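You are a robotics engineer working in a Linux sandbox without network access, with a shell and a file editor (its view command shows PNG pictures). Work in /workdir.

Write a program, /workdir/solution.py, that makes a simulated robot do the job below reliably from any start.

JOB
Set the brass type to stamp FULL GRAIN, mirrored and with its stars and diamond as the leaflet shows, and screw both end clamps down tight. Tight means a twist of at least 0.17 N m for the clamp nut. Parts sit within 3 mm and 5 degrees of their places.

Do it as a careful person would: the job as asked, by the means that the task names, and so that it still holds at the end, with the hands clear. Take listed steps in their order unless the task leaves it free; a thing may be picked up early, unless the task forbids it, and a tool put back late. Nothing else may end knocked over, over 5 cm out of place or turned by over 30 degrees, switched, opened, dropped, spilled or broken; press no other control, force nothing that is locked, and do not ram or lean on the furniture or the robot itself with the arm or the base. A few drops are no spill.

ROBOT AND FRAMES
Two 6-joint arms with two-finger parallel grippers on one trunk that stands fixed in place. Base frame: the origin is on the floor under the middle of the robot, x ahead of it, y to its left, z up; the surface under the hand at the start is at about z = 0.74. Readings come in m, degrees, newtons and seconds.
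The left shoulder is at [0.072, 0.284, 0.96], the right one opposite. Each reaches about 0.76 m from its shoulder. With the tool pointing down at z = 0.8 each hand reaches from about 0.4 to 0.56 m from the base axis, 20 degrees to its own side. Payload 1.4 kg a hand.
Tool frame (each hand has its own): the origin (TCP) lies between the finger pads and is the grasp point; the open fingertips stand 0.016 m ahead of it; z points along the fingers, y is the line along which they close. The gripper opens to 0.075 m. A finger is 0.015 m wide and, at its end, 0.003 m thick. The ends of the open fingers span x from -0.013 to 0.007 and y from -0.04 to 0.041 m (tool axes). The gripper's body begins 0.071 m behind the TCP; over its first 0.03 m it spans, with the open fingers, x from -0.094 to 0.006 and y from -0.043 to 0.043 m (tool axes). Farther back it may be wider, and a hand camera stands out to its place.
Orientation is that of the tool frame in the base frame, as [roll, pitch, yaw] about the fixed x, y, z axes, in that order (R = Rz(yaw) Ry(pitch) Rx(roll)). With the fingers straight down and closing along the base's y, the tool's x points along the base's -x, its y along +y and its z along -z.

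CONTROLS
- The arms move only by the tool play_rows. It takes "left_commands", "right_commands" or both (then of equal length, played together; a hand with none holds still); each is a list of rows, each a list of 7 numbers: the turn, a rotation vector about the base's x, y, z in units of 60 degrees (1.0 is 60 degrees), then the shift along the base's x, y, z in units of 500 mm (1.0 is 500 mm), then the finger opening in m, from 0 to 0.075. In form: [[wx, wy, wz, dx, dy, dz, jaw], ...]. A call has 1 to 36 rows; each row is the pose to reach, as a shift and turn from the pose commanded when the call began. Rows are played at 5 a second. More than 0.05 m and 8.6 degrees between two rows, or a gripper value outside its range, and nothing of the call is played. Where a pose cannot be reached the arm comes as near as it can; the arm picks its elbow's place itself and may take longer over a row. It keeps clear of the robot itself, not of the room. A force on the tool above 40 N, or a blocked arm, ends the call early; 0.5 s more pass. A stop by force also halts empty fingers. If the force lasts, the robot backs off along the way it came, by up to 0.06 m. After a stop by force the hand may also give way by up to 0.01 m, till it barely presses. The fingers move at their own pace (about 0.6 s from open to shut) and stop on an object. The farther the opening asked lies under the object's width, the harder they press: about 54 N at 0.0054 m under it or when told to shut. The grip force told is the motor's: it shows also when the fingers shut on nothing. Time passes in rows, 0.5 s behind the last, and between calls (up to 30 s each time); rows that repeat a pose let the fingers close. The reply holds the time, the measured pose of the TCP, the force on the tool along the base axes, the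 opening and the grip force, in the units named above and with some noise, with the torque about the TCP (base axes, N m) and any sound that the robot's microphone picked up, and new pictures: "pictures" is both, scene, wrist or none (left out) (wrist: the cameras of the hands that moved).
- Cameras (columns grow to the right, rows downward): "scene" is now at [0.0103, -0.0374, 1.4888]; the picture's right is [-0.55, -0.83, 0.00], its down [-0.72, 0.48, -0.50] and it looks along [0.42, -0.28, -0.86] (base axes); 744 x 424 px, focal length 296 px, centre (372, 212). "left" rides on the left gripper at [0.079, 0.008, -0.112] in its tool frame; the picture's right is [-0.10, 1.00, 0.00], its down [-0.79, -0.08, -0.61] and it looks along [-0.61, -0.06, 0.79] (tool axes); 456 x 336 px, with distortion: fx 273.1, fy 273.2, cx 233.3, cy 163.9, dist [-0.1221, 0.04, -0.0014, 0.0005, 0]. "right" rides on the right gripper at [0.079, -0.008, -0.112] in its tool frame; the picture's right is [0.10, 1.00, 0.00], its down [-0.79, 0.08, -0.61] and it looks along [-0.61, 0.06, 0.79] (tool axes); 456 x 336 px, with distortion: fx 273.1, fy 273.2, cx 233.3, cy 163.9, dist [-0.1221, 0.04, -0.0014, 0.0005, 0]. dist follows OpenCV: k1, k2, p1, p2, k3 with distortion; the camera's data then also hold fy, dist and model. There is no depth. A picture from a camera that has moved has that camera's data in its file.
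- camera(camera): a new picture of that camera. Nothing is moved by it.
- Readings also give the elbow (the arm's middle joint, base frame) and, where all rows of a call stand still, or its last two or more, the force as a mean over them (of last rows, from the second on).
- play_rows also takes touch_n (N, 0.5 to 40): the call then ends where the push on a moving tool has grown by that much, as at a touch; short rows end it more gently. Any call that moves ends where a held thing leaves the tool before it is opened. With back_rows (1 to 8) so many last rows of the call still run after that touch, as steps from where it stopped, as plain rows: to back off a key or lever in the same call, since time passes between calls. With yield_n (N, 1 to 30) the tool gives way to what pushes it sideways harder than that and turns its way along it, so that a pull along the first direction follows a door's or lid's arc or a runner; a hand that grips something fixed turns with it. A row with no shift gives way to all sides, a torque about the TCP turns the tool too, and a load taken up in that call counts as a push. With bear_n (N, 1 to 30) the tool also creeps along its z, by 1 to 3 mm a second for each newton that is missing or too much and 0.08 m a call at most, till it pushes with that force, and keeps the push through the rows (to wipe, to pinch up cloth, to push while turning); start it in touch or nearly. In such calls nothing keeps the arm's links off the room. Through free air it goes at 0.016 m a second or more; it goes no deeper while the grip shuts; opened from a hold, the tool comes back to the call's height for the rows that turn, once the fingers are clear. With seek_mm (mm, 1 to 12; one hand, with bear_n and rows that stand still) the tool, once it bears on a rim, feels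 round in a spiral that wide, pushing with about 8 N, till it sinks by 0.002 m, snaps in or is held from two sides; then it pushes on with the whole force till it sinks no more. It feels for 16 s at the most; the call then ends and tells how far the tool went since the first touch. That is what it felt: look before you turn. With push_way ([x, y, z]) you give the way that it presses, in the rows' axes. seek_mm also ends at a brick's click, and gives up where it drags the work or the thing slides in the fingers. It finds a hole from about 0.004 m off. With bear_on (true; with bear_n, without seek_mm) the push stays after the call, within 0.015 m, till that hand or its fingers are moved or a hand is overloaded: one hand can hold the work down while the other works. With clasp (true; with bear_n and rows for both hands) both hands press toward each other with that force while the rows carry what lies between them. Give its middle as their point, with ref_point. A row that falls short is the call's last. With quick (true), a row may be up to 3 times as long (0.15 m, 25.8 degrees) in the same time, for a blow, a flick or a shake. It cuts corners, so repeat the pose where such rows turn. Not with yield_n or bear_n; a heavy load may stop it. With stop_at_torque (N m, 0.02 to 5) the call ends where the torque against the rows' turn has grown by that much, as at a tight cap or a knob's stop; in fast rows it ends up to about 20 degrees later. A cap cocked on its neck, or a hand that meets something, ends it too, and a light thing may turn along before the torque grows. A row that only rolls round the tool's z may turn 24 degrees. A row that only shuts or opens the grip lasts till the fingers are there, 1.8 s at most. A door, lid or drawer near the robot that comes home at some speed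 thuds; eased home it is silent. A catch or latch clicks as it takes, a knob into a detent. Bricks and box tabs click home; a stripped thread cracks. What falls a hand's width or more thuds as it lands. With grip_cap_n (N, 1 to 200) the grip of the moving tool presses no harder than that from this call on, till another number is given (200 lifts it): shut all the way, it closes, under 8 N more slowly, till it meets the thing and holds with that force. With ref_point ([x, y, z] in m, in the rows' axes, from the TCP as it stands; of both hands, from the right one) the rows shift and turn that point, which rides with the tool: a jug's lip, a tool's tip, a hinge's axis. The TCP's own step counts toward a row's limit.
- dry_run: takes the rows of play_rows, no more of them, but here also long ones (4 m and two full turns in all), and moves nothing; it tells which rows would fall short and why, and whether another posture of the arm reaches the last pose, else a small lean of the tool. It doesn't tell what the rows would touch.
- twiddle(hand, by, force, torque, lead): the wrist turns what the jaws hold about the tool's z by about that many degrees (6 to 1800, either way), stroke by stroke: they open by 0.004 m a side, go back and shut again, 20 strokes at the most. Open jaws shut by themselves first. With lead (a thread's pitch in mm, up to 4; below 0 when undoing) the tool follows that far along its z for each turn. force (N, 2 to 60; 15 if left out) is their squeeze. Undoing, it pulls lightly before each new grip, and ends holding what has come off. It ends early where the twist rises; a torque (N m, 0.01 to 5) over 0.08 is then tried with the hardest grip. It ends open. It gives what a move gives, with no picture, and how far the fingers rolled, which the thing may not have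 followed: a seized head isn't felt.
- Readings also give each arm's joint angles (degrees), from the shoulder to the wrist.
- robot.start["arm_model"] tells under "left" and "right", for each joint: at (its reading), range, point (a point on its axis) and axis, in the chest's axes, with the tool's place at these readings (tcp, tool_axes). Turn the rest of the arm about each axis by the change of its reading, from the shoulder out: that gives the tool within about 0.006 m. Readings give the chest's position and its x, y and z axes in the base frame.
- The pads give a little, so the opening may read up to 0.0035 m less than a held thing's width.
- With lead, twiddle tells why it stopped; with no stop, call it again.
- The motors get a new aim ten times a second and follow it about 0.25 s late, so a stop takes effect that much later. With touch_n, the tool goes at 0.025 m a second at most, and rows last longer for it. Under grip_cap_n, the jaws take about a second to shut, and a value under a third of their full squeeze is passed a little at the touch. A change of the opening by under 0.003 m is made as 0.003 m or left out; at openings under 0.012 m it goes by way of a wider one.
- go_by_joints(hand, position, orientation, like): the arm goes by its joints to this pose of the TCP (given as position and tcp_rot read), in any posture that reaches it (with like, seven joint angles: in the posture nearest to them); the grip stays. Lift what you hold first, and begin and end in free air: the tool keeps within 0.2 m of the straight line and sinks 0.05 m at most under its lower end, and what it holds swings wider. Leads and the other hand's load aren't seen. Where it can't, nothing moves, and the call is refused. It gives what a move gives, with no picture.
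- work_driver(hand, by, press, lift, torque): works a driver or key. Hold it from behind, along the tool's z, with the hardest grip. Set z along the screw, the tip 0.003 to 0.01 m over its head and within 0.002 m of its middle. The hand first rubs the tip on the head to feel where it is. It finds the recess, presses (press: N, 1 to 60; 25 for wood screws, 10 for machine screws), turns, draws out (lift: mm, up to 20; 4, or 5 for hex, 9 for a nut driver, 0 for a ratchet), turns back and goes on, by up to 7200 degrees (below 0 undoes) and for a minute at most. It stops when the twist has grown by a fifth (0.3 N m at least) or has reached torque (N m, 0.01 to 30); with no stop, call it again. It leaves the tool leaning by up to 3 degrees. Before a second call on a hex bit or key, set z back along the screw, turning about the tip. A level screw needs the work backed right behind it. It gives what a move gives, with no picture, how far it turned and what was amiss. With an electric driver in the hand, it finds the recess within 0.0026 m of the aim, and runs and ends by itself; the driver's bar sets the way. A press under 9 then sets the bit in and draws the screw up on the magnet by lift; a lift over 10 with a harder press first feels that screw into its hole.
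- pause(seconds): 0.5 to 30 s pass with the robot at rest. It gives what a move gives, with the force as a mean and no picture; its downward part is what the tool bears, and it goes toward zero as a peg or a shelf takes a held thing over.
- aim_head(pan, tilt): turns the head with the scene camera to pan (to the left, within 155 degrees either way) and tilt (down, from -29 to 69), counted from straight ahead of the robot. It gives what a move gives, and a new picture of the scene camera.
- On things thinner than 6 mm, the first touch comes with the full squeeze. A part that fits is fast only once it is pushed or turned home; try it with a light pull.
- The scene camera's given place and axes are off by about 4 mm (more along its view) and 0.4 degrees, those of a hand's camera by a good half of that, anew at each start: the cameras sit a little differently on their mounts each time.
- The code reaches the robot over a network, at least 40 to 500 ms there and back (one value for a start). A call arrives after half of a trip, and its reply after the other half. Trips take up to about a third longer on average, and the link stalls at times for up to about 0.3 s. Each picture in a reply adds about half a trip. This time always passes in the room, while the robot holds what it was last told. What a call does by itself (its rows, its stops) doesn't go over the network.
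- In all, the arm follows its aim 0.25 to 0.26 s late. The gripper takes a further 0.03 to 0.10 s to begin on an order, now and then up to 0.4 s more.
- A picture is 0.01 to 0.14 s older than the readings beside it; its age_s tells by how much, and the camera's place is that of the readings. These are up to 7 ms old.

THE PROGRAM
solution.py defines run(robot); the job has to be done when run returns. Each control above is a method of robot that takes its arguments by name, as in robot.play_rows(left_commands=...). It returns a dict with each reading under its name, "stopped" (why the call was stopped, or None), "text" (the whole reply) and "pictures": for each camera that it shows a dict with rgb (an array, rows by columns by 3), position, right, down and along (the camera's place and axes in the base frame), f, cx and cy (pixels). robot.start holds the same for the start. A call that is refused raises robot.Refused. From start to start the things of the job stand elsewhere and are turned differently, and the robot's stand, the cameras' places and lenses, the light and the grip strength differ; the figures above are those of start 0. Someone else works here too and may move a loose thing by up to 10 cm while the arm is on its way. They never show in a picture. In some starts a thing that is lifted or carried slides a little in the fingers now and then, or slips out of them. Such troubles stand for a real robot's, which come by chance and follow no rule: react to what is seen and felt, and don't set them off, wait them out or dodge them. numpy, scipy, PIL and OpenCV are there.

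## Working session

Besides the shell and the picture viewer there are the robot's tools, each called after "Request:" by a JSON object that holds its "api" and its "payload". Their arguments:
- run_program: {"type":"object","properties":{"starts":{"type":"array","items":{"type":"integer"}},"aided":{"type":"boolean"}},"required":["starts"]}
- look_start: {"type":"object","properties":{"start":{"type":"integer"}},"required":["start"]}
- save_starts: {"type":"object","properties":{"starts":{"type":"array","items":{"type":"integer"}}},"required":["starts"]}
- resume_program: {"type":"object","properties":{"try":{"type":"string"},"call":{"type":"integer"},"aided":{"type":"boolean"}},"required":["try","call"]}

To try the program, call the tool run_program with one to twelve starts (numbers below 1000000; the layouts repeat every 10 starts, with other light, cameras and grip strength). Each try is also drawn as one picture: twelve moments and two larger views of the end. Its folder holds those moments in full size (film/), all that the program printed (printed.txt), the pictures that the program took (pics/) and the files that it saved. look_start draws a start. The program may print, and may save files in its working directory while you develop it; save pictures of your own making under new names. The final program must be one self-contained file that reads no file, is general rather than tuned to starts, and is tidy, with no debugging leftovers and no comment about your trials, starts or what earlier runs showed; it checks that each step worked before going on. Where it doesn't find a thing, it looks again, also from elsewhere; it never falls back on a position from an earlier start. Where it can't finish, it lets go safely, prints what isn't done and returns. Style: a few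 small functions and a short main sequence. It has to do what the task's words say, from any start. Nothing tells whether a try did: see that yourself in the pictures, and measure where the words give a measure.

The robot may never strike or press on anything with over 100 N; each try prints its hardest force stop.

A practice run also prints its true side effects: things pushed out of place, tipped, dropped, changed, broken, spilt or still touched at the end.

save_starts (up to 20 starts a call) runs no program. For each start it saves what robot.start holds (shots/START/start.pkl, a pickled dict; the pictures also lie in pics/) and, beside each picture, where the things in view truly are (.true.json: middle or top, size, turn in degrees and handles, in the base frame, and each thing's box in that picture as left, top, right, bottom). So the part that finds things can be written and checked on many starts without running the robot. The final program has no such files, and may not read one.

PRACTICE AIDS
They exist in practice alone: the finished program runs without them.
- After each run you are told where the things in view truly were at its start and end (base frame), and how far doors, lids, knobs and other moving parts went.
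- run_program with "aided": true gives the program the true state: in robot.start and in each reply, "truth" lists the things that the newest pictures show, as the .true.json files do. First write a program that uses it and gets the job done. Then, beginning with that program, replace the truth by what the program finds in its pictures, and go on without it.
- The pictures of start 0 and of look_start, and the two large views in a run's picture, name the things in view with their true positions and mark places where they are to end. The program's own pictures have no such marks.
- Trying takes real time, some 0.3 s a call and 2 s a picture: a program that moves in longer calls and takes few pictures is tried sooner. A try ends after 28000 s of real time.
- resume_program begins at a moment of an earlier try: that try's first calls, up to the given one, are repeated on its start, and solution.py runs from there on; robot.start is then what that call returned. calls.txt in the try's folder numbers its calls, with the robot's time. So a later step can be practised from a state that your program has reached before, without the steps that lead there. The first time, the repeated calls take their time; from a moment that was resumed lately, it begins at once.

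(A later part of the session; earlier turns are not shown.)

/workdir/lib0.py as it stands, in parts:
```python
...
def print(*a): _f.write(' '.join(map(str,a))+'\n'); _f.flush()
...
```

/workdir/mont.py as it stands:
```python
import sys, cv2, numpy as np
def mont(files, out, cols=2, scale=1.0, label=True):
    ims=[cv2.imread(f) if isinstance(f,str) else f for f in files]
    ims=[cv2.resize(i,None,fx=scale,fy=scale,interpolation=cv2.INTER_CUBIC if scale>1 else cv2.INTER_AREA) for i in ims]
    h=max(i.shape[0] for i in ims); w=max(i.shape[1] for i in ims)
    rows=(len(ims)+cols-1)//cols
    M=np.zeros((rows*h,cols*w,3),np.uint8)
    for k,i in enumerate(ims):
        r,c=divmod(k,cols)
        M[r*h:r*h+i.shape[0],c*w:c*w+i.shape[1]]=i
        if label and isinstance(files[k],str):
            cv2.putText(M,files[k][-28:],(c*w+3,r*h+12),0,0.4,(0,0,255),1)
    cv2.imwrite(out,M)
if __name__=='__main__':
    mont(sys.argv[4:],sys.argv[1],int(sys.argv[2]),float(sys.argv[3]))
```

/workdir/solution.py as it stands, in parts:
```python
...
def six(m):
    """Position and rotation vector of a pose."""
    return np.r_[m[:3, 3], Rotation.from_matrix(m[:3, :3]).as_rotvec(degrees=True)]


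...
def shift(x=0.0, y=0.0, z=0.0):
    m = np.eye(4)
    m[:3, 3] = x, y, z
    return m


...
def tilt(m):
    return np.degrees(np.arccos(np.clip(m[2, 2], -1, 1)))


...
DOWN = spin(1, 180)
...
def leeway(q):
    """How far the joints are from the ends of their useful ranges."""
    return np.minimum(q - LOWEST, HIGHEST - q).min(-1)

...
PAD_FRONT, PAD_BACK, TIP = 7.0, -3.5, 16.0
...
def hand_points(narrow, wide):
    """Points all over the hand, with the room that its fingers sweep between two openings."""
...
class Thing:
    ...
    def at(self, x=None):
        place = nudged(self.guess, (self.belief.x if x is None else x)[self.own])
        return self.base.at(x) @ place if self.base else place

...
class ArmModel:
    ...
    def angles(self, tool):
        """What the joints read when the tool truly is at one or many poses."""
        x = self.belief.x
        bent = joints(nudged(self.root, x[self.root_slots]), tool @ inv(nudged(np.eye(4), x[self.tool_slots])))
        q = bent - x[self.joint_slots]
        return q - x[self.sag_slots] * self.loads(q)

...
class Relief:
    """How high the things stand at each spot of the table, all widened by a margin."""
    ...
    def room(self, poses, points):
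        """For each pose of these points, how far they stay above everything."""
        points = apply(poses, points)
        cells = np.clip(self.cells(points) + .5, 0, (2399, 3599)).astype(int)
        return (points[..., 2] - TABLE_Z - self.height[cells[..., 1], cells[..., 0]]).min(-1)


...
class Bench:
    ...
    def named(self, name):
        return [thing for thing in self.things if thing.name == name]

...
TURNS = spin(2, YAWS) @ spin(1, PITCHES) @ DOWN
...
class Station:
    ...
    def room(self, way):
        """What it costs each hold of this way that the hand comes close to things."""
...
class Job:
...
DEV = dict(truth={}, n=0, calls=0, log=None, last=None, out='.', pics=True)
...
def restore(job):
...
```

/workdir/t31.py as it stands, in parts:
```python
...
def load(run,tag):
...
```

Request:
{"api": "run_program", "payload": {"starts": [10010,10121,10232,10343,10454,10565,10676,10787,10898,10909]}}

```text
start 10010: the program ran to its end; ended at 2459 s after 1127 calls; force stops 0; side effects: none; picture: runs/082_start10010/film.png
truly, at the start (base frame, m): star type middle [0.466, -0.489, 0.752], turned 50.0 degrees; letter f type middle [0.455, -0.358, 0.752], turned -21.0 degrees; letter u type middle [0.447, -0.411, 0.752], turned 26.0 degrees; letter l type middle [0.528, -0.453, 0.752], turned 178.0 degrees; diamond type middle [0.567, -0.426, 0.752], turned 19.0 degrees; letter g type middle [0.512, -0.384, 0.752], turned 122.0 degrees; letter r type middle [0.284, -0.656, 0.752], turned 58.0 degrees; letter a type middle [0.45, -0.192, 0.752], turned -11.0 degrees; letter i type middle [0.541, -0.32, 0.752], turned 4.0 degrees; letter n type middle [0.305, -0.292, 0.752], turned 91.0 degrees; star type middle [0.391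, -0.585, 0.752], turned 142.0 degrees; end clamp middle [0.519, -0.038, 0.757], turned 89.0 degrees; end clamp middle [0.606, -0.112, 0.757], turned 107.0 degrees; clamp nut middle [0.602, -0.238, 0.751], turned 23.0 degrees; clamp nut middle [0.563, -0.283, 0.751], turned 113.0 degrees; letter o type middle [0.25, -0.44, 0.761], turned -135.0 degrees
truly, at the end (base frame, m): star type middle [0.477, -0.259, 0.786], turned 45.0 degrees; letter f type middle [0.384, -0.352, 0.786], turned -135.0 degrees; letter u type middle [0.393, -0.342, 0.786], turned -135.0 degrees; letter l type middle [0.403, -0.332, 0.786], turned -135.0 degrees; letter l type middle [0.412, -0.323, 0.786], turned -135.0 degrees; diamond type middle [0.42, -0.316, 0.786], turned 45.0 degrees; letter g type middle [0.429, -0.307, 0.786], turned -135.0 degrees; letter r type middle [0.439, -0.296, 0.786], turned -135.0 degrees; letter a type middle [0.45, -0.285, 0.786], turned -135.0 degrees; letter i type middle [0.459, -0.276, 0.786], turned 45.0 degrees; letter n type middle [0.467, -0.269, 0.786], turned -135.0 degrees; star type middle [0.375, -0.36, 0.786], turned -135.0 degrees; end clamp middle [0.499, -0.237, 0.769], turned 45.0 degrees; end clamp middle [0.35, -0.386, 0.769], turned -135.0 degrees; clamp nut middle [0.341, -0.394, 0.769], turned -126.0 degrees; clamp nut middle [0.507, -0.228, 0.769], turned 146.0 degrees

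start 10121: the program ran to its end; ended at 2305 s after 1045 calls; force stops 0; side effects: none; picture: runs/082_start10121/film.png
truly, at the start (base frame, m): star type middle [0.559, 0.121, 0.752], turned 118.0 degrees; letter f type middle [0.428, -0.053, 0.752], turned 165.0 degrees; letter u type middle [0.369, -0.027, 0.752], turned -67.0 degrees; letter l type middle [0.479, -0.405, 0.752], turned 83.0 degrees; letter l type middle [0.624, -0.21, 0.752], turned 116.0 degrees; diamond type middle [0.603, -0.175, 0.752], turned 95.0 degrees; letter g type middle [0.409, -0.403, 0.752], turned -113.0 degrees; letter r type middle [0.388, 0.117, 0.752], turned 91.0 degrees; letter a type middle [0.37, 0.048, 0.752], turned -52.0 degrees; letter i type middle [0.281, -0.154, 0.752], turned 62.0 degrees; letter n type middle [0.571, 0.009, 0.752], turned 63.0 degrees; star type middle [0.551, -0.079, 0.752], turned 126.0 degrees; end clamp middle [0.36, 0.261, 0.757], turned -14.0 degrees; end clamp middle [0.625, -0.045, 0.757], turned -169.0 degrees; clamp nut middle [0.448, 0.222, 0.751], turned -60.0 degrees; clamp nut middle [0.626, -0.124, 0.751], turned -42.0 degrees
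truly, at the end (base frame, m): star type middle [0.47, 0.103, 0.786], turned 90.0 degrees; letter f type middle [0.47, -0.029, 0.786], turned -90.0 degrees; letter u type middle [0.47, -0.015, 0.786], turned -90.0 degrees; letter l type middle [0.47, -0.001, 0.786], turned -90.0 degrees; letter l type middle [0.47, 0.012, 0.786], turned -90.0 degrees; letter g type middle [0.47, 0.035, 0.786], turned -90.0 degrees; letter r type middle [0.47, 0.051, 0.786], turned -90.0 degrees; letter a type middle [0.47, 0.067, 0.786], turned -90.0 degrees; letter i type middle [0.47, 0.079, 0.786], turned 90.0 degrees; letter n type middle [0.47, 0.09, 0.786], turned 90.0 degrees; star type middle [0.47, -0.043, 0.786], turned 90.0 degrees; end clamp middle [0.469, 0.135, 0.769], turned 90.0 degrees; end clamp middle [0.47, -0.075, 0.769], turned -89.0 degrees; clamp nut middle [0.47, 0.147, 0.769], turned 11.0 degrees; clamp nut middle [0.47, -0.088, 0.769], turned -150.0 degrees; painted tab middle [0.432, 0.438, 0.757], turned -85.0 degrees

start 10232: the program ran to its end; ended at 2592 s after 1101 calls; force stops 0; side effects: none; picture: runs/082_start10232/film.png
truly, at the start (base frame, m): star type middle [0.617, 0.07, 0.752], turned -69.0 degrees; letter f type middle [0.567, 0.049, 0.752], turned -22.0 degrees; letter u type middle [0.634, -0.067, 0.752], turned 11.0 degrees; letter l type middle [0.534, -0.048, 0.752], turned 121.0 degrees; letter l type middle [0.639, -0.223, 0.752], turned 54.0 degrees; diamond type middle [0.395, -0.156, 0.752], turned -178.0 degrees; letter g type middle [0.561, -0.107, 0.752], turned -55.0 degrees; letter r type middle [0.385, -0.069, 0.752], turned 10.0 degrees; letter i type middle [0.366, -0.326, 0.752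], turned 149.0 degrees; letter n type middle [0.253, -0.238, 0.752], turned 97.0 degrees; star type middle [0.364, -0.234, 0.752], turned -142.0 degrees; end clamp middle [0.461, 0.164, 0.757], turned -34.0 degrees; end clamp middle [0.538, 0.127, 0.757], turned -68.0 degrees; clamp nut middle [0.394, 0.274, 0.751], turned -112.0 degrees; clamp nut middle [0.33, 0.05, 0.751], turned -140.0 degrees; letter o type middle [0.438, -0.234, 0.761], turned -90.0 degrees
truly, at the end (base frame, m): star type middle [0.47, 0.053, 0.786], turned 89.0 degrees; letter f type middle [0.47, -0.08, 0.786], turned -90.0 degrees; letter u type middle [0.47, -0.067, 0.786], turned -90.0 degrees; letter l type middle [0.47, -0.053, 0.786], turned -90.0 degrees; letter l type middle [0.47, -0.038, 0.786], turned -90.0 degrees; diamond type middle [0.47, -0.027, 0.786], turned -90.0 degrees; letter g type middle [0.47, -0.015, 0.786], turned -90.0 degrees; letter r type middle [0.47, 0.0, 0.786], turned -90.0 degrees; letter a type middle [0.47, 0.016, 0.786], turned -90.0 degrees; letter i type middle [0.47, 0.028, 0.786], turned -90.0 degrees; letter n type middle [0.47, 0.039, 0.786], turned -90.0 degrees; star type middle [0.47, -0.093, 0.786], turned -90.0 degrees; end clamp middle [0.47, 0.084, 0.769], turned 90.0 degrees; end clamp middle [0.47, -0.125, 0.769], turned -90.0 degrees; clamp nut middle [0.47, -0.138, 0.769], turned 140.0 degrees; clamp nut middle [0.47, 0.097, 0.769], turned -66.0 degrees

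start 10343: the program ran to its end; ended at 1393 s after 657 calls; force stops 6, the hardest at 46 N; side effects: none; picture: runs/082_start10343/film.png
truly, at the start (base frame, m): star type middle [0.611, 0.107, 0.752], turned -45.0 degrees; letter f type middle [0.353, -0.252, 0.752], turned 140.0 degrees; letter u type middle [0.353, -0.18, 0.752], turned 128.0 degrees; letter l type middle [0.416, 0.015, 0.752], turned 135.0 degrees; letter l type middle [0.597, 0.032, 0.752], turned -156.0 degrees; diamond type middle [0.493, -0.338, 0.752], turned -80.0 degrees; letter g type middle [0.336, -0.067, 0.752], turned 25.0 degrees; letter r type middle [0.567, -0.033, 0.752], turned 8.0 degrees; letter a type middle [0.694, -0.236, 0.752], turned -83.0 degrees; letter i type middle [0.672, -0.297, 0.752], turned 120.0 degrees; letter n type middle [0.695, -0.074, 0.752], turned 55.0 degrees; star type middle [0.646, -0.003, 0.752], turned 96.0 degrees; end clamp middle [0.466, 0.336, 0.757], turned -126.0 degrees; end clamp middle [0.429, 0.173, 0.757], turned -151.0 degrees; clamp nut middle [0.449, 0.067, 0.751], turned -95.0 degrees; clamp nut middle [0.465, 0.253, 0.751], turned 9.0 degrees
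truly, at the end (base frame, m): star type middle [0.52, -0.042, 0.786], turned -90.0 degrees; letter f type middle [0.52, -0.028, 0.786], turned -90.0 degrees; letter u type middle [0.52, -0.015, 0.786], turned -90.0 degrees; letter l type middle [0.52, -0.001, 0.786], turned -90.0 degrees; letter l type middle [0.52, 0.012, 0.786], turned -90.0 degrees; diamond type middle [0.52, 0.023, 0.786], turned 90.0 degrees; letter g type middle [0.52, 0.039, 0.786], turned -87.0 degrees; letter r type middle [0.52, 0.057, 0.786], turned -90.0 degrees; letter a type middle [0.52, 0.073, 0.786], turned -89.0 degrees; letter i type middle [0.52, 0.085, 0.786], turned -89.0 degrees; letter n type middle [0.756, -0.034, 0.747], turned 82.0 degrees; star type middle [0.371, -0.022, 0.752], turned 42.0 degrees; end clamp middle [0.466, 0.336, 0.757], turned -126.0 degrees; end clamp middle [0.429, 0.173, 0.757], turned -151.0 degrees; clamp nut middle [0.449, 0.067, 0.751], turned -95.0 degrees; clamp nut middle [0.465, 0.253, 0.751], turned 9.0 degrees
Not finished: stopped in row 2 (left hand): the arm was blocked; the commanded pose is now the measured one. Still to be fitted: ['N', 'star', 'clamp', 'clamp', 'nut', 'nut'].

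start 10454: the program ran to its end; ended at 1853 s after 870 calls; force stops 0; side effects: none; picture: runs/082_start10454/film.png
truly, at the start (base frame, m): star type middle [0.085, -0.542, 0.752], turned 28.0 degrees; letter u type middle [0.354, -0.408, 0.752], turned -67.0 degrees; letter l type middle [0.354, -0.194, 0.752], turned -22.0 degrees; letter l type middle [0.243, -0.213, 0.752], turned 112.0 degrees; diamond type middle [0.359, -0.516, 0.752], turned 163.0 degrees; letter g type middle [0.428, -0.475, 0.752], turned 60.0 degrees; letter r type middle [0.564, -0.356, 0.752], turned -86.0 degrees; letter a type middle [0.284, -0.299, 0.752], turned -139.0 degrees; letter i type middle [0.231, -0.33, 0.752], turned 40.0 degrees; star type middle [0.223, -0.166, 0.752], turned 174.0 degrees; end clamp middle [0.656, -0.111, 0.757], turned 43.0 degrees; end clamp middle [0.445, -0.354, 0.757], turned -3.0 degrees; clamp nut middle [0.5, -0.294, 0.751], turned -175.0 degrees; clamp nut middle [0.51, -0.098, 0.751], turned 47.0 degrees; letter o type middle [0.19, -0.401, 0.761], turned -133.0 degrees; letter e type middle [0.28, -0.485, 0.761], turned -133.0 degrees
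truly, at the end (base frame, m): star type middle [0.339, -0.327, 0.786], turned -135.0 degrees; letter f type middle [0.347, -0.318, 0.786], turned -135.0 degrees; letter u type middle [0.357, -0.308, 0.786], turned -135.0 degrees; letter l type middle [0.367, -0.299, 0.786], turned -135.0 degrees; letter l type middle [0.376, -0.289, 0.786], turned -135.0 degrees; diamond type middle [0.384, -0.281, 0.786], turned -135.0 degrees; letter g type middle [0.392, -0.273, 0.786], turned -135.0 degrees; letter r type middle [0.403, -0.261, 0.786], turned -136.0 degrees; letter a type middle [0.415, -0.25, 0.786], turned -136.0 degrees; letter i type middle [0.423, -0.242, 0.786], turned -136.0 degrees; letter n type middle [0.431, -0.234, 0.786], turned 44.0 degrees; star type middle [0.441, -0.224, 0.786], turned 44.0 degrees; end clamp middle [0.314, -0.35, 0.769], turned -135.0 degrees; end clamp middle [0.463, -0.202, 0.769], turned 45.0 degrees; clamp nut middle [0.306, -0.359, 0.769], turned 31.0 degrees; clamp nut middle [0.472, -0.193, 0.769], turned 75.0 degrees

start 10565: the program ran to its end; ended at 1939 s after 921 calls; force stops 0; side effects: none; picture: runs/082_start10565/film.png
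truly, at the start (base frame, m): star type middle [0.73, -0.314, 0.752], turned 74.0 degrees; letter f type middle [0.618, -0.285, 0.752], turned -20.0 degrees; letter u type middle [0.27, -0.109, 0.752], turned 11.0 degrees; letter l type middle [0.354, -0.109, 0.752], turned 88.0 degrees; letter l type middle [0.544, -0.336, 0.752], turned -155.0 degrees; diamond type middle [0.389, -0.007, 0.752], turned 54.0 degrees; letter g type middle [0.547, 0.012, 0.752], turned -124.0 degrees; letter r type middle [0.619, 0.003, 0.752], turned 175.0 degrees; letter a type middle [0.4, -0.073, 0.752], turned -89.0 degrees; letter i type middle [0.364, -0.229, 0.752], turned 123.0 degrees; letter n type middle [0.374, -0.281, 0.752], turned 146.0 degrees; star type middle [0.623, -0.237, 0.752], turned 78.0 degrees; end clamp middle [0.463, 0.262, 0.757], turned 162.0 degrees; end clamp middle [0.591, 0.08, 0.757], turned -66.0 degrees; clamp nut middle [0.393, 0.079, 0.751], turned -24.0 degrees; clamp nut middle [0.318, -0.032, 0.751], turned 54.0 degrees
truly, at the end (base frame, m): star type middle [0.47, 0.103, 0.786], turned -90.0 degrees; letter f type middle [0.47, -0.03, 0.786], turned -90.0 degrees; letter u type middle [0.47, -0.016, 0.786], turned -90.0 degrees; letter l type middle [0.47, 0.011, 0.786], turned -90.0 degrees; letter l type middle [0.47, -0.002, 0.786], turned -90.0 degrees; diamond type middle [0.47, 0.022, 0.786], turned 90.0 degrees; letter g type middle [0.47, 0.034, 0.786], turned -90.0 degrees; letter r type middle [0.47, 0.05, 0.786], turned -90.0 degrees; letter a type middle [0.47, 0.065, 0.786], turned -90.0 degrees; letter i type middle [0.47, 0.078, 0.786], turned 90.0 degrees; letter n type middle [0.47, 0.089, 0.786], turned -90.0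 degrees; star type middle [0.47, -0.043, 0.786], turned 90.0 degrees; end clamp middle [0.47, 0.135, 0.769], turned 90.0 degrees; end clamp middle [0.47, -0.075, 0.769], turned -90.0 degrees; clamp nut middle [0.47, -0.088, 0.769], turned -132.0 degrees; clamp nut middle [0.47, 0.147, 0.769], turned 126.0 degrees

start 10676: the program ran to its end; ended at 2369 s after 1025 calls; force stops 0; side effects: none; picture: runs/082_start10676/film.png
truly, at the start (base frame, m): star type middle [0.617, 0.022, 0.752], turned 5.0 degrees; letter f type middle [0.567, -0.01, 0.752], turned 24.0 degrees; letter u type middle [0.617, -0.244, 0.752], turned 112.0 degrees; letter l type middle [0.541, 0.094, 0.752], turned 119.0 degrees; letter l type middle [0.39, 0.083, 0.752], turned 138.0 degrees; diamond type middle [0.532, 0.18, 0.752], turned 112.0 degrees; letter g type middle [0.386, -0.068, 0.752], turned -100.0 degrees; letter r type middle [0.624, -0.142, 0.752], turned -31.0 degrees; letter a type middle [0.512, -0.093, 0.752], turned -153.0 degrees; letter i type middle [0.72, -0.214, 0.752], turned -80.0 degrees; letter n type middle [0.25, -0.224, 0.752], turned -4.0 degrees; star type middle [0.366, -0.349, 0.752], turned 36.0 degrees; end clamp middle [0.369, 0.193, 0.757], turned -89.0 degrees; end clamp middle [0.625, -0.044, 0.757], turned 97.0 degrees; clamp nut middle [0.379, -0.018, 0.751], turned 162.0 degrees; clamp nut middle [0.522, 0.237, 0.751], turned 141.0 degrees
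truly, at the end (base frame, m): star type middle [0.47, 0.103, 0.786], turned -90.0 degrees; letter f type middle [0.47, -0.029, 0.786], turned -90.0 degrees; letter u type middle [0.47, -0.015, 0.786], turned -90.0 degrees; letter l type middle [0.47, -0.002, 0.786], turned -90.0 degrees; letter l type middle [0.47, 0.011, 0.786], turned -90.0 degrees; diamond type middle [0.47, 0.022, 0.786], turned 90.0 degrees; letter g type middle [0.47, 0.034, 0.786], turned -90.0 degrees; letter r type middle [0.47, 0.05, 0.786], turned -90.0 degrees; letter a type middle [0.47, 0.066, 0.786], turned -90.0 degrees; letter i type middle [0.47, 0.078, 0.786], turned -90.0 degrees; letter n type middle [0.47, 0.089, 0.786], turned -90.0 degrees; star type middle [0.47, -0.042, 0.786], turned 89.0 degrees; end clamp middle [0.47, 0.135, 0.769], turned 91.0 degrees; end clamp middle [0.47, -0.076, 0.769], turned -91.0 degrees; clamp nut middle [0.47, 0.147, 0.769], turned -124.0 degrees; clamp nut middle [0.47, -0.088, 0.769], turned 36.0 degrees
Not finished: I not seen in place at the last look. Still to be fitted: [].

start 10787: the program ran to its end; ended at 2251 s after 1038 calls; force stops 0; side effects: none; picture: runs/082_start10787/film.png
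truly, at the start (base frame, m): star type middle [0.594, -0.141, 0.752], turned -39.0 degrees; letter f type middle [0.64, -0.09, 0.752], turned 145.0 degrees; letter u type middle [0.345, -0.205, 0.752], turned 112.0 degrees; letter l type middle [0.612, 0.055, 0.752], turned 159.0 degrees; letter l type middle [0.382, 0.011, 0.752], turned 171.0 degrees; diamond type middle [0.532, -0.013, 0.752], turned -3.0 degrees; letter g type middle [0.531, -0.163, 0.752], turned -172.0 degrees; letter r type middle [0.331, -0.087, 0.752], turned -87.0 degrees; letter a type middle [0.482, -0.142, 0.752], turned 73.0 degrees; letter i type middle [0.33, -0.167, 0.752], turned -115.0 degrees; letter n type middle [0.31, 0.011, 0.752], turned 154.0 degrees; star type middle [0.409, -0.104, 0.752], turned -111.0 degrees; end clamp middle [0.504, 0.288, 0.757], turned 83.0 degrees; end clamp middle [0.584, 0.118, 0.757], turned -163.0 degrees; clamp nut middle [0.275, 0.117, 0.751], turned 62.0 degrees; clamp nut middle [0.553, 0.22, 0.751], turned -44.0 degrees
truly, at the end (base frame, m): star type middle [0.47, 0.103, 0.786], turned 90.0 degrees; letter f type middle [0.47, -0.031, 0.786], turned -90.0 degrees; letter u type middle [0.47, -0.018, 0.786], turned -90.0 degrees; letter l type middle [0.47, -0.004, 0.786], turned -90.0 degrees; letter l type middle [0.47, 0.009, 0.786], turned -90.0 degrees; diamond type middle [0.47, 0.02, 0.786], turned -90.0 degrees; letter g type middle [0.47, 0.032, 0.786], turned -90.0 degrees; letter r type middle [0.47, 0.047, 0.786], turned -90.0 degrees; letter a type middle [0.47, 0.063, 0.786], turned -90.0 degrees; letter i type middle [0.47, 0.077, 0.786], turned -90.0 degrees; letter n type middle [0.47, 0.089, 0.786], turned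 90.0 degrees; star type middle [0.47, -0.044, 0.786], turned -90.0 degrees; end clamp middle [0.47, 0.135, 0.769], turned 91.0 degrees; end clamp middle [0.471, -0.076, 0.769], turned -90.0 degrees; clamp nut middle [0.47, -0.088, 0.769], turned -11.0 degrees; clamp nut middle [0.47, 0.147, 0.769], turned 35.0 degrees
Not finished: A not seen in place at the last look. Still to be fitted: [].

start 10898: the program ran to its end; ended at 2323 s after 1133 calls; force stops 0; side effects: none; picture: runs/082_start10898/film.png
truly, at the start (base frame, m): star type middle [0.644, -0.081, 0.752], turned -28.0 degrees; letter f type middle [0.389, -0.01, 0.752], turned 156.0 degrees; letter u type middle [0.534, -0.035, 0.752], turned 103.0 degrees; letter l type middle [0.566, 0.192, 0.752], turned 153.0 degrees; letter l type middle [0.73, -0.244, 0.752], turned 118.0 degrees; diamond type middle [0.374, -0.223, 0.752], turned 24.0 degrees; letter g type middle [0.565, 0.009, 0.752], turned 46.0 degrees; letter r type middle [0.512, -0.39, 0.752], turned 53.0 degrees; letter a type middle [0.67, -0.124, 0.752], turned -3.0 degrees; letter i type middle [0.378, -0.356, 0.752], turned -178.0 degrees; letter n type middle [0.584, -0.324, 0.752], turned -143.0 degrees; star type middle [0.339, -0.111, 0.752], turned -118.0 degrees; end clamp middle [0.365, -0.053, 0.757], turned 10.0 degrees; end clamp middle [0.57, 0.082, 0.757], turned 68.0 degrees; clamp nut middle [0.628, 0.078, 0.751], turned -68.0 degrees; clamp nut middle [0.395, 0.052, 0.751], turned -172.0 degrees
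truly, at the end (base frame, m): letter f type middle [0.47, -0.028, 0.786], turned -90.0 degrees; letter u type middle [0.47, -0.014, 0.786], turned -90.0 degrees; letter l type middle [0.47, -0.001, 0.786], turned -90.0 degrees; letter l type middle [0.47, 0.013, 0.786], turned -90.0 degrees; diamond type middle [0.47, 0.024, 0.786], turned 90.0 degrees; letter g type middle [0.47, 0.036, 0.786], turned -90.0 degrees; letter r type middle [0.47, 0.051, 0.786], turned -90.0 degrees; letter a type middle [0.47, 0.067, 0.786], turned -90.0 degrees; letter i type middle [0.47, 0.079, 0.786], turned -90.0 degrees; letter n type middle [0.47, 0.09, 0.786], turned -90.0 degrees; star type middle [0.47, 0.103, 0.786], turned -90.0 degrees; end clamp middle [0.47, -0.075, 0.769], turned -90.0 degrees; end clamp middle [0.47, 0.134, 0.769], turned 90.0 degrees; clamp nut middle [0.47, 0.147, 0.769], turned 6.0 degrees; clamp nut middle [0.47, -0.088, 0.769], turned 81.0 degrees; painted tab middle [0.432, 0.438, 0.757], turned -85.0 degrees

start 10909: the program ran to its end; ended at 2049 s after 936 calls; force stops 0; side effects: none; picture: runs/082_start10909/film.png
truly, at the start (base frame, m): star type middle [0.613, -0.129, 0.752], turned 134.0 degrees; letter f type middle [0.381, -0.212, 0.752], turned -94.0 degrees; letter l type middle [0.354, -0.114, 0.752], turned -10.0 degrees; letter l type middle [0.538, -0.357, 0.752], turned -114.0 degrees; diamond type middle [0.621, 0.113, 0.752], turned 149.0 degrees; letter g type middle [0.572, 0.042, 0.752], turned -166.0 degrees; letter r type middle [0.636, -0.18, 0.752], turned -79.0 degrees; letter a type middle [0.333, -0.014, 0.752], turned -124.0 degrees; letter i type middle [0.49, -0.348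, 0.752], turned 121.0 degrees; letter n type middle [0.546, -0.057, 0.752], turned 66.0 degrees; star type middle [0.616, -0.318, 0.752], turned -19.0 degrees; end clamp middle [0.427, 0.336, 0.757], turned -90.0 degrees; end clamp middle [0.505, 0.272, 0.757], turned -61.0 degrees; clamp nut middle [0.596, 0.179, 0.751], turned -20.0 degrees; clamp nut middle [0.398, 0.14, 0.751], turned -130.0 degrees; letter o type middle [0.438, -0.184, 0.761], turned -90.0 degrees
truly, at the end (base frame, m): star type middle [0.47, 0.103, 0.786], turned -90.0 degrees; letter f type middle [0.47, -0.028, 0.786], turned -91.0 degrees; letter u type middle [0.47, -0.015, 0.786], turned -91.0 degrees; letter l type middle [0.47, 0.012, 0.786], turned -91.0 degrees; letter l type middle [0.47, -0.001, 0.786], turned -91.0 degrees; diamond type middle [0.47, 0.023, 0.786], turned 89.0 degrees; letter g type middle [0.47, 0.035, 0.786], turned -91.0 degrees; letter r type middle [0.47, 0.051, 0.786], turned -91.0 degrees; letter a type middle [0.47, 0.066, 0.786], turned -91.0 degrees; letter i type middle [0.47, 0.078, 0.786], turned -91.0 degrees; letter n type middle [0.47, 0.09, 0.786], turned 89.0 degrees; star type middle [0.47, -0.041, 0.786], turned 87.0 degrees; end clamp middle [0.47, -0.075, 0.769], turned -90.0 degrees; end clamp middle [0.47, 0.135, 0.769], turned 90.0 degrees; clamp nut middle [0.47, 0.147, 0.769], turned 55.0 degrees; clamp nut middle [0.47, -0.088, 0.769], turned 125.0 degrees
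```

```bash
cd /workdir; grep -c TROUBLE runs/082_*/out.txt; grep -h "TROUBLE" runs/082_*/out.txt | cut -d' ' -f3- | cut -c1-110 | sort | uniq -c | sort -rn; n=$(grep -n "CHECKPOINT 10$" runs/082_start10343/out.txt | cut -d: -f1); sed -n "$n,\$p" runs/082_start10343/out.txt | cut -c1-190 | head -150
```

```text
runs/082_start10010/out.txt:1
runs/082_start10121/out.txt:2
runs/082_start10232/out.txt:2
runs/082_start10343/out.txt:10
runs/082_start10454/out.txt:1
runs/082_start10565/out.txt:0
runs/082_start10676/out.txt:0
runs/082_start10787/out.txt:3
runs/082_start10898/out.txt:1
runs/082_start10909/out.txt:0
      5 Trouble('the part slipped out of the fingers')
      2 Trouble('the clamp does not go down into its place')
      2 Trouble('the G is not where it was')
      2 Trouble('stopped in row 9 (left hand): the held thing left the tool; the commanded pose is now the measured on
      2 Trouble('stopped in row 2 (left hand): the arm was blocked; the commanded pose is now the measured one')
      1 Trouble('the N has slid in the fingers')
      1 Trouble('stopped in row 9 (left hand): the force on the tool passed its limit at 43 N (the readings are from a
      1 Trouble('stopped in row 2 (left hand): the force on the tool passed its limit at 46 N (the readings are from a
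      1 Trouble('stopped in row 2 (left hand): the force on the tool passed its limit at 44 N (the readings are from a
      1 Trouble('stopped in row 2 (left hand): the force on the tool passed its limit at 42 N (the readings are from a
      1 Trouble('stopped in row 2 (left hand): the force on the tool passed its limit at 41 N (the readings are from a
      1 Trouble('stopped in row 10 (left hand): the force on the tool passed its limit at 45 N (the readings are from 
[488] CHECKPOINT 10
[488] PLAN N right merit -0.17 width 24 tilt 48 48 [-1.47  1.47 23.29] [  25.   -100.     -0.4     0.03   -0.08   90.14]
[493] look right 0.7s 
[495] look right 0.7s 
[498] look right 0.7s N?
[499] grip error [-1.04  0.45 -0.67 -0.13 -0.1  -0.09] opening 22.8 24 0
[499] holding [  14.87    0.     16.45  -51.29 -123.82   22.78]
[501] look right 1.0s N*?
[501] in hand False [  14.87    0.     16.45  -51.29 -123.82   22.78]
[502]   STOPPED play_rows stopped in row 3 (right hand): the held thing left the tool; the commanded pose is now the measured one
[502] TROUBLE Trouble('the part slipped out of the fingers')
[502] CHECKPOINT t502
[505] look right 0.7s 
[508] look right 0.6s 
[511] look right 0.7s holder
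[514] look right 0.7s holder
[517] look right 0.7s holder
[521] look right 0.8s holder
[521] VOTES [747.26 -37.54 747.  ] 2.6169772 5
[521] FALLEN N 0.3785815 [745.66 -38.04 749.34] [ 0.75 -0.47 -0.46] -30.473355385688453
[521] DRAG left [760.23 -39.6  762.84] 4.000000000000042 [-45.     0.11   0.  ]
[527] look left 1.0s holder
[533]   STOPPED play_rows stopped in row 9 (left hand): the force on the tool passed its limit at 43 N (the readings are from after the stop); the commanded pose is now the measured one
[533] TROUBLE Trouble('stopped in row 9 (left hand): the force on the tool passed its limit at 43 N (the readings are from after the stop); the commanded pose is now the measured one')
[533] CHECKPOINT t533
[534]   STOPPED play_rows stopped in row 2 (left hand): the force on the tool passed its limit at 44 N (the readings are from after the stop); the commanded pose is now the measured one
[534] TROUBLE Trouble('stopped in row 2 (left hand): the force on the tool passed its limit at 44 N (the readings are from after the stop); the commanded pose is now the measured one')
[534] CHECKPOINT t534
[535]   STOPPED play_rows stopped in row 2 (left hand): the force on the tool passed its limit at 41 N (the readings are from after the stop); the commanded pose is now the measured one
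[535] TROUBLE Trouble('stopped in row 2 (left hand): the force on the tool passed its limit at 41 N (the readings are from after the stop); the commanded pose is now the measured one')
[535] CHECKPOINT t535
[536]   STOPPED play_rows stopped in row 2 (left hand): the arm was blocked; the commanded pose is now the measured one
[536] TROUBLE Trouble('stopped in row 2 (left hand): the arm was blocked; the commanded pose is now the measured one')
[536] CHECKPOINT t536
[539] look left 2.0s holder? board? A? I?
[543] look left 0.8s holder G?
[548] look right 0.4s holder
[551] look right 0.6s holder
[554] look right 0.6s holder
[557] look right 0.7s holder
[560] look right 0.7s holder
[563] look right 0.7s holder
[563] VOTES [737.72 -43.32 753.  ] 2.730466 5
[563] FALLEN N 0.39064535 [737.04 -43.1  753.72] [-0.75  0.47 -0.47] 150.18483683716838
[563] DRAG right [742.37 -46.13 765.01] 48.00000000000005 [-45.     0.11   0.  ]
[567] look right 0.7s 
[573] pressing [-24.79  -9.39  -9.78   1.12  -3.76   0.24]
[574] dragged [-41.17  -8.13   6.38   2.74 -12.54   0.05]
[577] look right 0.9s 
[581] look right 0.6s 
[585] look right 0.5s holder A? I?
[588] look right 0.5s 
[594] look right 0.6s holder
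[598] look right 0.7s holder
[601] look right 0.7s holder
[604] look right 0.7s holder
[607] look right 0.6s holder
[607] VOTES [747.6  -37.31 747.  ] 2.9748619 5
[607] FALLEN N 0.49324283 [743.66 -38.76 749.51] [ 0.75 -0.48 -0.46] -27.836864524965332
[607] DRAG left [760.58 -39.36 762.84] 4.000000000000042 [-45.    0.1   0. ]
[613] look left 0.9s holder A? I?
[619]   STOPPED play_rows stopped in row 2 (left hand): the force on the tool passed its limit at 46 N (the readings are from after the stop); the commanded pose is now the measured one
[619] TROUBLE Trouble('stopped in row 2 (left hand): the force on the tool passed its limit at 46 N (the readings are from after the stop); the commanded pose is now the measured one')
[619] CHECKPOINT t619
[622] look left 0.8s holder
[629] look right 0.6s 
[632] look right 0.7s holder
[635] look right 0.7s holder
[638] look right 0.7s holder
[641] look right 0.7s holder
[641] VOTES [747.01 -39.15 747.  ] 2.7533166 5
[641] FALLEN N 0.46652207 [747.19 -37.68 747.66] [ 0.73 -0.48 -0.48] -31.053604145509503
[641] DRAG left [759.98 -41.22 762.84] 4.000000000000042 [-45.     0.12   0.  ]
[647] look left 0.9s holder I?
[649]   STOPPED play_rows stopped in row 10 (left hand): the force on the tool passed its limit at 45 N (the readings are from after the stop); the commanded pose is now the measured one
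[649] TROUBLE Trouble('stopped in row 10 (left hand): the force on the tool passed its limit at 45 N (the readings are from after the stop); the commanded pose is now the measured one')
[649] CHECKPOINT t649
[650]   STOPPED play_rows stopped in row 2 (left hand): the force on the tool passed its limit at 42 N (the readings are from after the stop); the commanded pose is now the measured one
[650] TROUBLE Trouble('stopped in row 2 (left hand): the force on the tool passed its limit at 42 N (the readings are from after the stop); the commanded pose is now the measured one')
[650] CHECKPOINT t650
[651]   STOPPED play_rows stopped in row 2 (left hand): the arm was blocked; the commanded pose is now the measured one
[651] TROUBLE Trouble('stopped in row 2 (left hand): the arm was blocked; the commanded pose is now the measured one')
[651] HOPELESS stopped in row 2 (left hand): the arm was blocked; the commanded pose is now the measured one
[651] CHECKPOINT t651
[654] look left 1.6s holder? A? I?
```

View /workdir/runs/082_start10343/film.png

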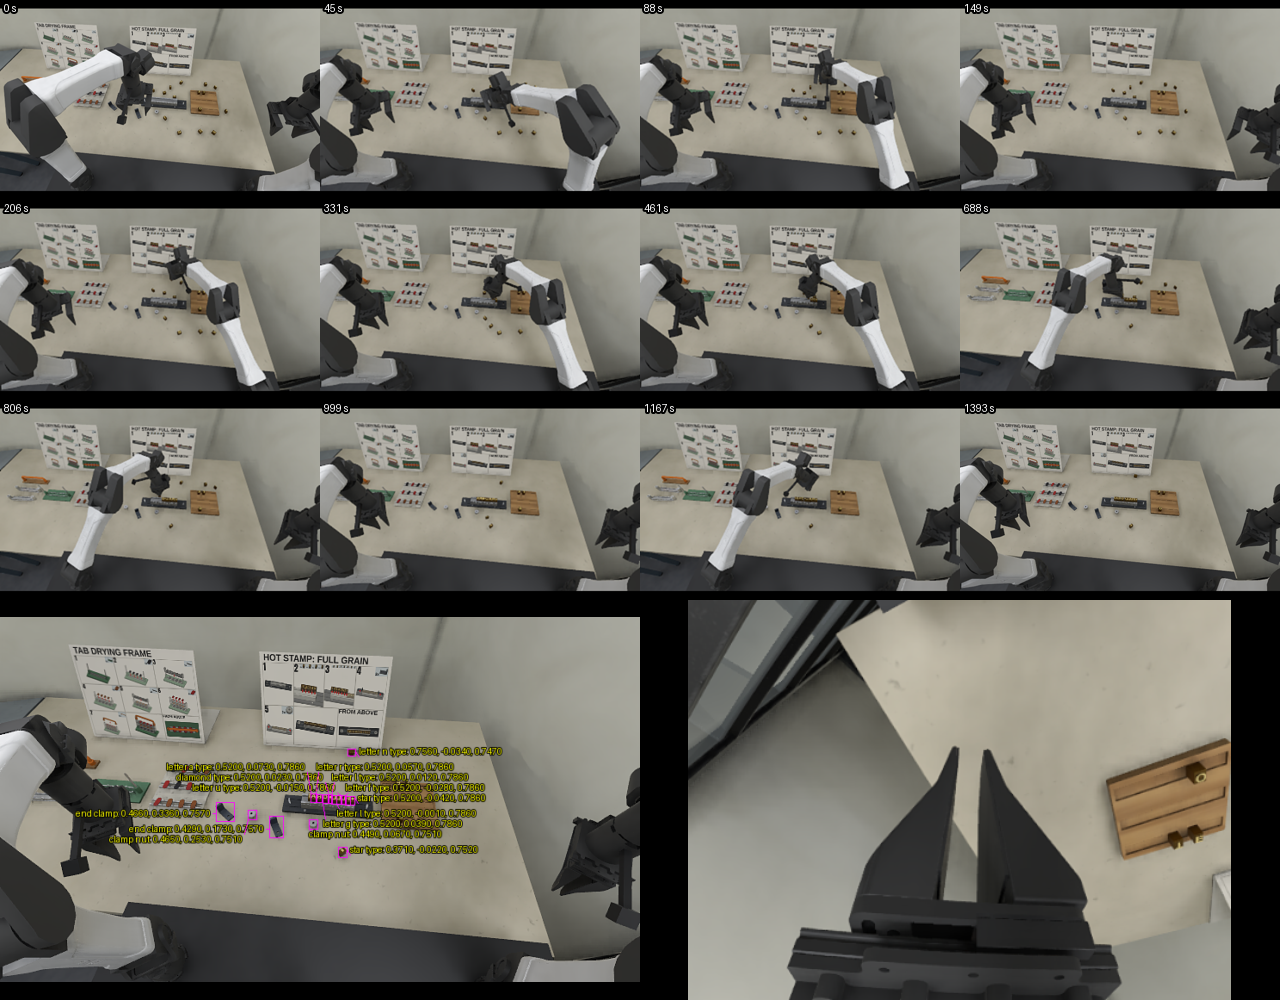

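```bash
cd /workdir && R=runs/082_start10343; python3 mont.py v/a.png 3 0.6 $R/o0498.jpg $R/o0501.jpg $R/o0505.jpg $R/o0508.jpg $R/o0511.jpg $R/o0514.jpg $R/o0517.jpg $R/o0521.jpg $R/o0527.jpg $R/o0539.jpg $R/o0567.jpg $R/o0577.jpg; python3 - <<'P'
import pickle,numpy as np
c=pickle.load(open('/workdir/runs/082_start10343/calls.pkl','rb'))
for i in list(range(522,540)):
    n,k,r=c[i]
    if n!='play_rows': continue
    print(i,n,len(k.get('left_commands',[])),np.round(np.array(r['left_position'])*1000,1),r['left_tcp_rot'],r['left_contact_force'],r['left_joint angles'],r['left_elbow'])
P
```

```text
522 play_rows 0 [227.9 391.6 990.1] [-179.4, -3.9, -150.5] [0.4, -0.2, -0.5] [-29.2, -4.5, 0.0, 107.4, 80.9, 89.4, 0.3] [0.0591, 0.3, 1.2231]
524 play_rows 27 [574.2  67.6 807.2] [176.0, -4.0, 44.3] [-1.5, 1.2, -0.2] [29.4, 78.7, 0.0, 17.8, 78.5, 92.7, -106.5] [0.3029, 0.1629, 1.012]
525 play_rows 8 [572.6  68.  804.4] [176.5, -3.9, 44.3] [-1.2, -0.1, 1.7] [29.5, 79.0, 0.0, 17.8, 78.7, 92.7, -106.5] [0.3032, 0.1628, 1.01]
528 play_rows 36 [572.8  67.8 801.3] [176.6, -3.8, 44.3] [-1.7, 0.2, 0.9] [29.5, 80.0, 0.0, 16.5, 79.2, 92.7, -106.5] [0.3042, 0.1618, 1.0059]
529 play_rows 10 [569.1  75.2 758.4] [179.9, -5.1, 43.6] [4.0, -1.1, 4.8] [29.6, 84.0, 0.0, 18.4, 76.1, 94.8, -106.9] [0.306, 0.16, 0.9879]
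530 play_rows 36 [580.   69.  767.4] [176.8, -6.0, 43.9] [2.6, -0.2, 11.6] [29.6, 82.1, 0.0, 20.4, 72.7, 94.8, -106.9] [0.305, 0.1609, 0.996]
531 play_rows 9 [571.2  72.8 762.2] [179.2, -4.9, 43.7] [6.8, 0.1, 22.9] [29.6, 84.6, 0.0, 16.1, 77.0, 94.5, -106.9] [0.3059, 0.16, 0.9851]
532 play_rows 36 [577.6  69.4 776.2] [177.2, -5.5, 43.8] [3.5, 0.3, 39.4] [29.6, 84.1, 0.0, 14.3, 77.4, 94.5, -106.9] [0.306, 0.1599, 0.987]
533 play_rows 9 [579.5  70.7 759.5] [177.6, -6.4, 43.7] [1.5, 0.0, 3.1] [29.7, 86.0, 0.0, 14.2, 75.6, 95.4, -107.0] [0.3061, 0.1601, 0.9779]
534 play_rows 2 [613.2  53.9 814.2] [167.3, -9.8, 45.4] [1.3, 0.4, 10.9] [29.6, 82.6, 0.0, 11.0, 71.5, 96.0, -106.9] [0.3049, 0.161, 0.994]
535 play_rows 2 [638.   41.3 858.8] [158.8, -12.5, 47.2] [1.5, -0.9, 1.4] [29.6, 79.5, 0.0, 10.4, 66.5, 96.6, -106.9] [0.303, 0.1621, 1.0081]
536 play_rows 2 [633.1  43.2 846.7] [160.8, -12.4, 46.8] [0.3, -0.7, -1.0] [29.8, 79.4, 0.0, 12.8, 66.1, 96.9, -106.8] [0.303, 0.1611, 1.009]
537 play_rows 2 [629.3  46.1 836.8] [162.4, -12.0, 46.5] [-2.6, 1.8, -1.6] [29.7, 79.3, 0.0, 14.5, 66.0, 96.9, -106.9] [0.303, 0.1611, 1.009]
538 play_rows 4 [638.7  40.6 878.5] [157.5, -13.1, 47.6] [0.9, -0.9, -3.4] [29.7, 76.2, 0.0, 13.3, 65.6, 96.9, -106.8] [0.3, 0.1632, 1.0229]
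```

View /workdir/v/a.png

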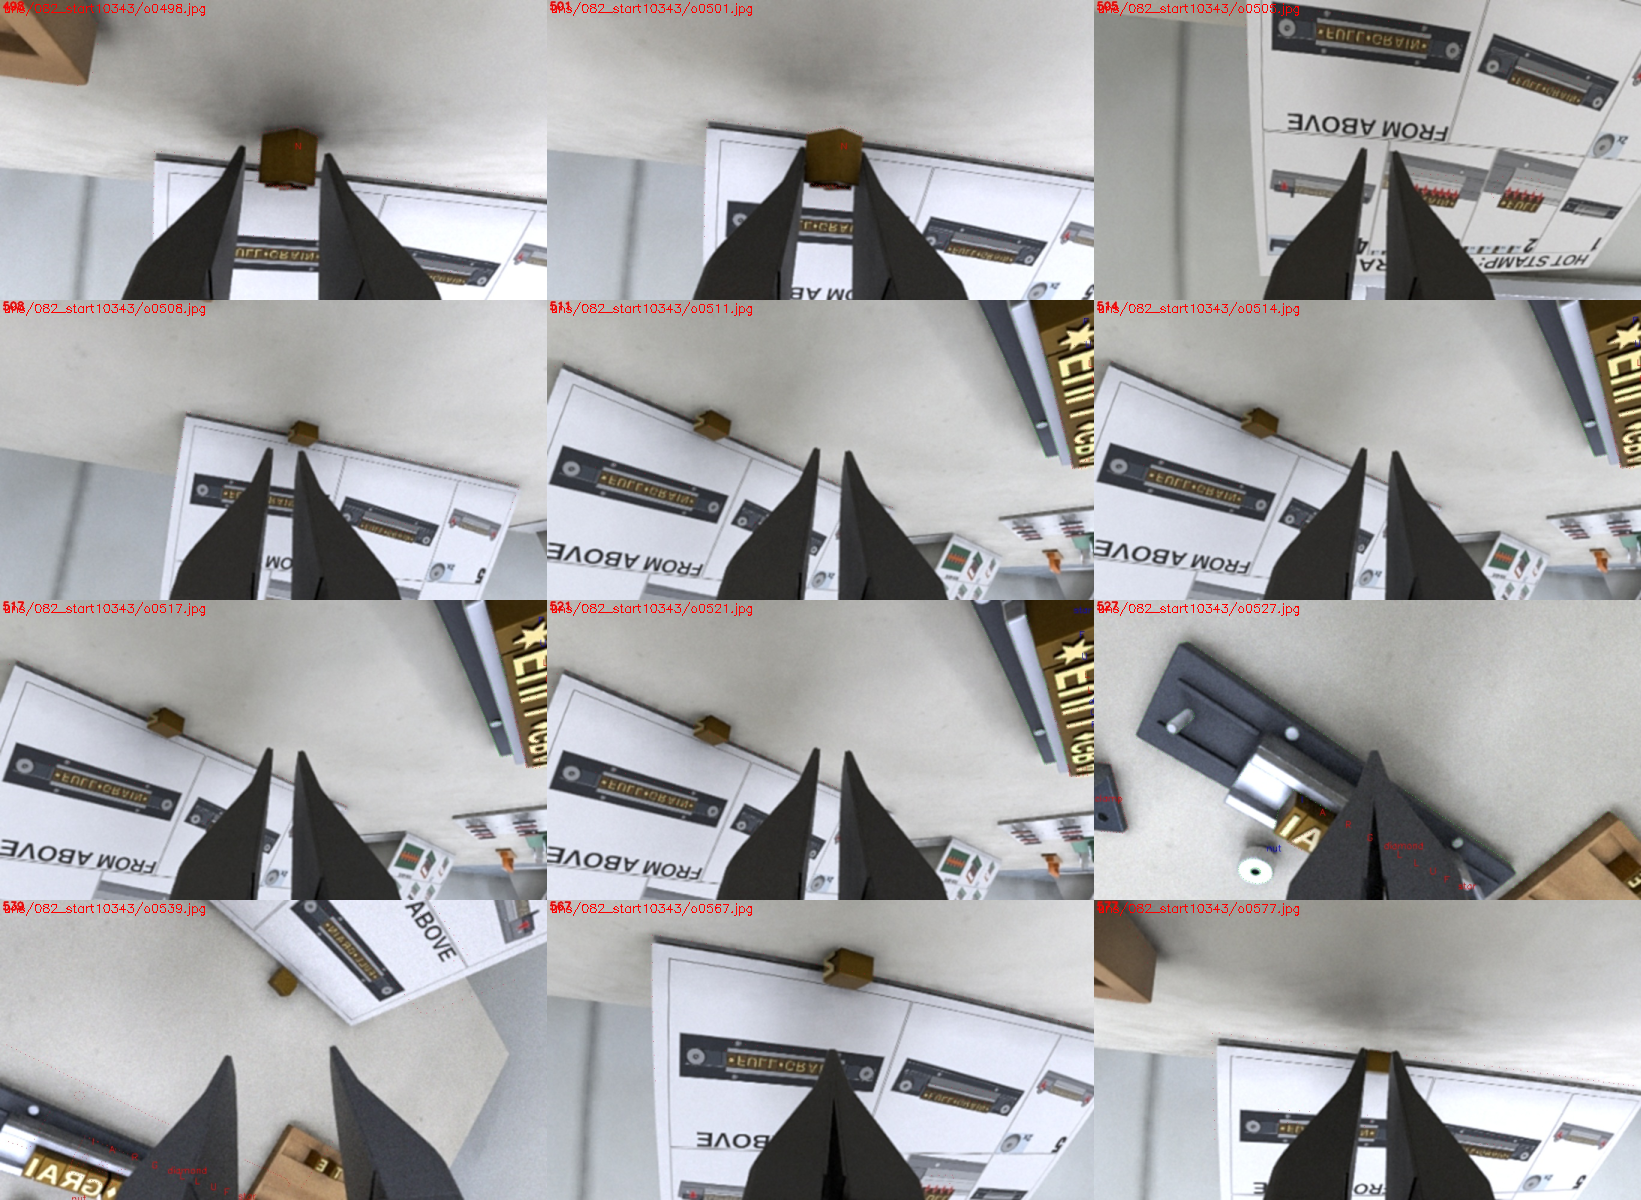

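```bash
cd /workdir && cat > t67.py <<'P'
import sys,types,pickle,numpy as np
m=types.ModuleType('S'); sys.modules['S']=m; exec(compile(open('/workdir/solution.py').read(),'s.py','exec'),m.__dict__)
from S import *
c=pickle.load(open('runs/082_start10343/calls.pkl','rb'))
class R: start=c[502][2]
m.DEV['log']=open('/dev/null','w'); m.RESUME=('082_start10343','t502'); m._attempt=lambda *a:0
job=Job(R); m.restore(job); bench=job.bench
relief=Relief(bench.things,1.5)
print('leaflet',six(bench.named('leaflet')[0].at()))
for tip in (740,-38,752),(747,-38,752),(756,-34,752),(760,-39,750):
  for arm in job.arms:
    for lo in -.6,-.47,-.35,-.25:
        turns=TURNS[TURNS[:,2,2]<lo]@shift(-1.75,0,-TIP)
        ends=shift(*tip)@turns
        q=arm.angles(ends); lw=leeway(q); room=relief.room(ends,hand_points(0,0))
        sc=np.where(room>0,lw,-99); k=sc.argmax()
        print(tip,arm.side,lo,round(sc[k],1),q[k].round(),round(tilt(ends[k]@DOWN)),round(room[k],1))
P
python3 t67.py
```

```text
leaflet [777.17  70.96 740.    45.33 -44.96 -81.1 ]
(740, -38, 752) right -0.6 -18.4 [ 27.  88.  14. 101. -36. 125.] 44 8.4
(740, -38, 752) right -0.47 -18.4 [ 27.  88.  14. 101. -36. 125.] 44 8.4
(740, -38, 752) right -0.35 -18.4 [ 27.  88.  14. 101. -36. 125.] 44 8.4
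(740, -38, 752) right -0.25 -18.4 [ 27.  88.  14. 101. -36. 125.] 44 8.4
(740, -38, 752) left -0.6 -18.0 [-25.  91.  14.  26.  -5.   4.] 52 6.9
(740, -38, 752) left -0.47 -18.0 [-25.  91.  14.  26.  -5.   4.] 52 6.9
(740, -38, 752) left -0.35 -18.0 [-25.  91.  14.  26.  -5.   4.] 52 6.9
(740, -38, 752) left -0.25 -18.0 [-25.  91.  14.  26.  -5.   4.] 52 6.9
(747, -38, 752) right -0.6 -18.4 [ 25.  87.  14.  96. -30. 119.] 36 0.6
(747, -38, 752) right -0.47 -18.4 [ 25.  87.  14.  96. -30. 119.] 36 0.6
(747, -38, 752) right -0.35 -18.4 [ 25.  87.  14.  96. -30. 119.] 36 0.6
(747, -38, 752) right -0.25 -18.4 [ 25.  87.  14.  96. -30. 119.] 36 0.6
(747, -38, 752) left -0.6 -18.0 [-25.  91.  14.  26.  -5.   4.] 52 6.9
(747, -38, 752) left -0.47 -18.0 [-25.  91.  14.  26.  -5.   4.] 52 6.9
(747, -38, 752) left -0.35 -18.0 [-25.  91.  14.  26.  -5.   4.] 52 6.9
(747, -38, 752) left -0.25 -18.0 [-25.  91.  14.  26.  -5.   4.] 52 6.9
(756, -34, 752) right -0.6 -18.4 [ 29.  89.  14.  94. -48. 111.] 52 1.2
(756, -34, 752) right -0.47 -18.4 [ 29.  89.  14.  94. -48. 111.] 52 1.2
(756, -34, 752) right -0.35 -18.4 [ 29.  89.  14.  94. -48. 111.] 52 1.2
(756, -34, 752) right -0.25 -18.4 [ 29.  89.  14.  94. -48. 111.] 52 1.2
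(756, -34, 752) left -0.6 -18.0 [-24.  91.  14.  26.  -5.   4.] 52 6.9
(756, -34, 752) left -0.47 -18.0 [-24.  91.  14.  26.  -5.   4.] 52 6.9
(756, -34, 752) left -0.35 -18.0 [-24.  91.  14.  26.  -5.   4.] 52 6.9
(756, -34, 752) left -0.25 -18.0 [-24.  91.  14.  26.  -5.   4.] 52 6.9
(760, -39, 750) right -0.6 -18.4 [ 28.  89.  14.  91. -45. 108.] 48 0.8
(760, -39, 750) right -0.47 -18.4 [ 28.  89.  14.  91. -45. 108.] 48 0.8
(760, -39, 750) right -0.35 -18.4 [ 28.  89.  14.  91. -45. 108.] 48 0.8
(760, -39, 750) right -0.25 -18.4 [ 28.  89.  14.  91. -45. 108.] 48 0.8
(760, -39, 750) left -0.6 -18.0 [-25.  91.  14.  26.  -5.   4.] 52 4.9
(760, -39, 750) left -0.47 -18.0 [-25.  91.  14.  26.  -5.   4.] 52 4.9
(760, -39, 750) left -0.35 -18.0 [-25.  91.  14.  26.  -5.   4.] 52 4.9
(760, -39, 750) left -0.25 -18.0 [-25.  91.  14.  26.  -5.   4.] 52 4.9
```

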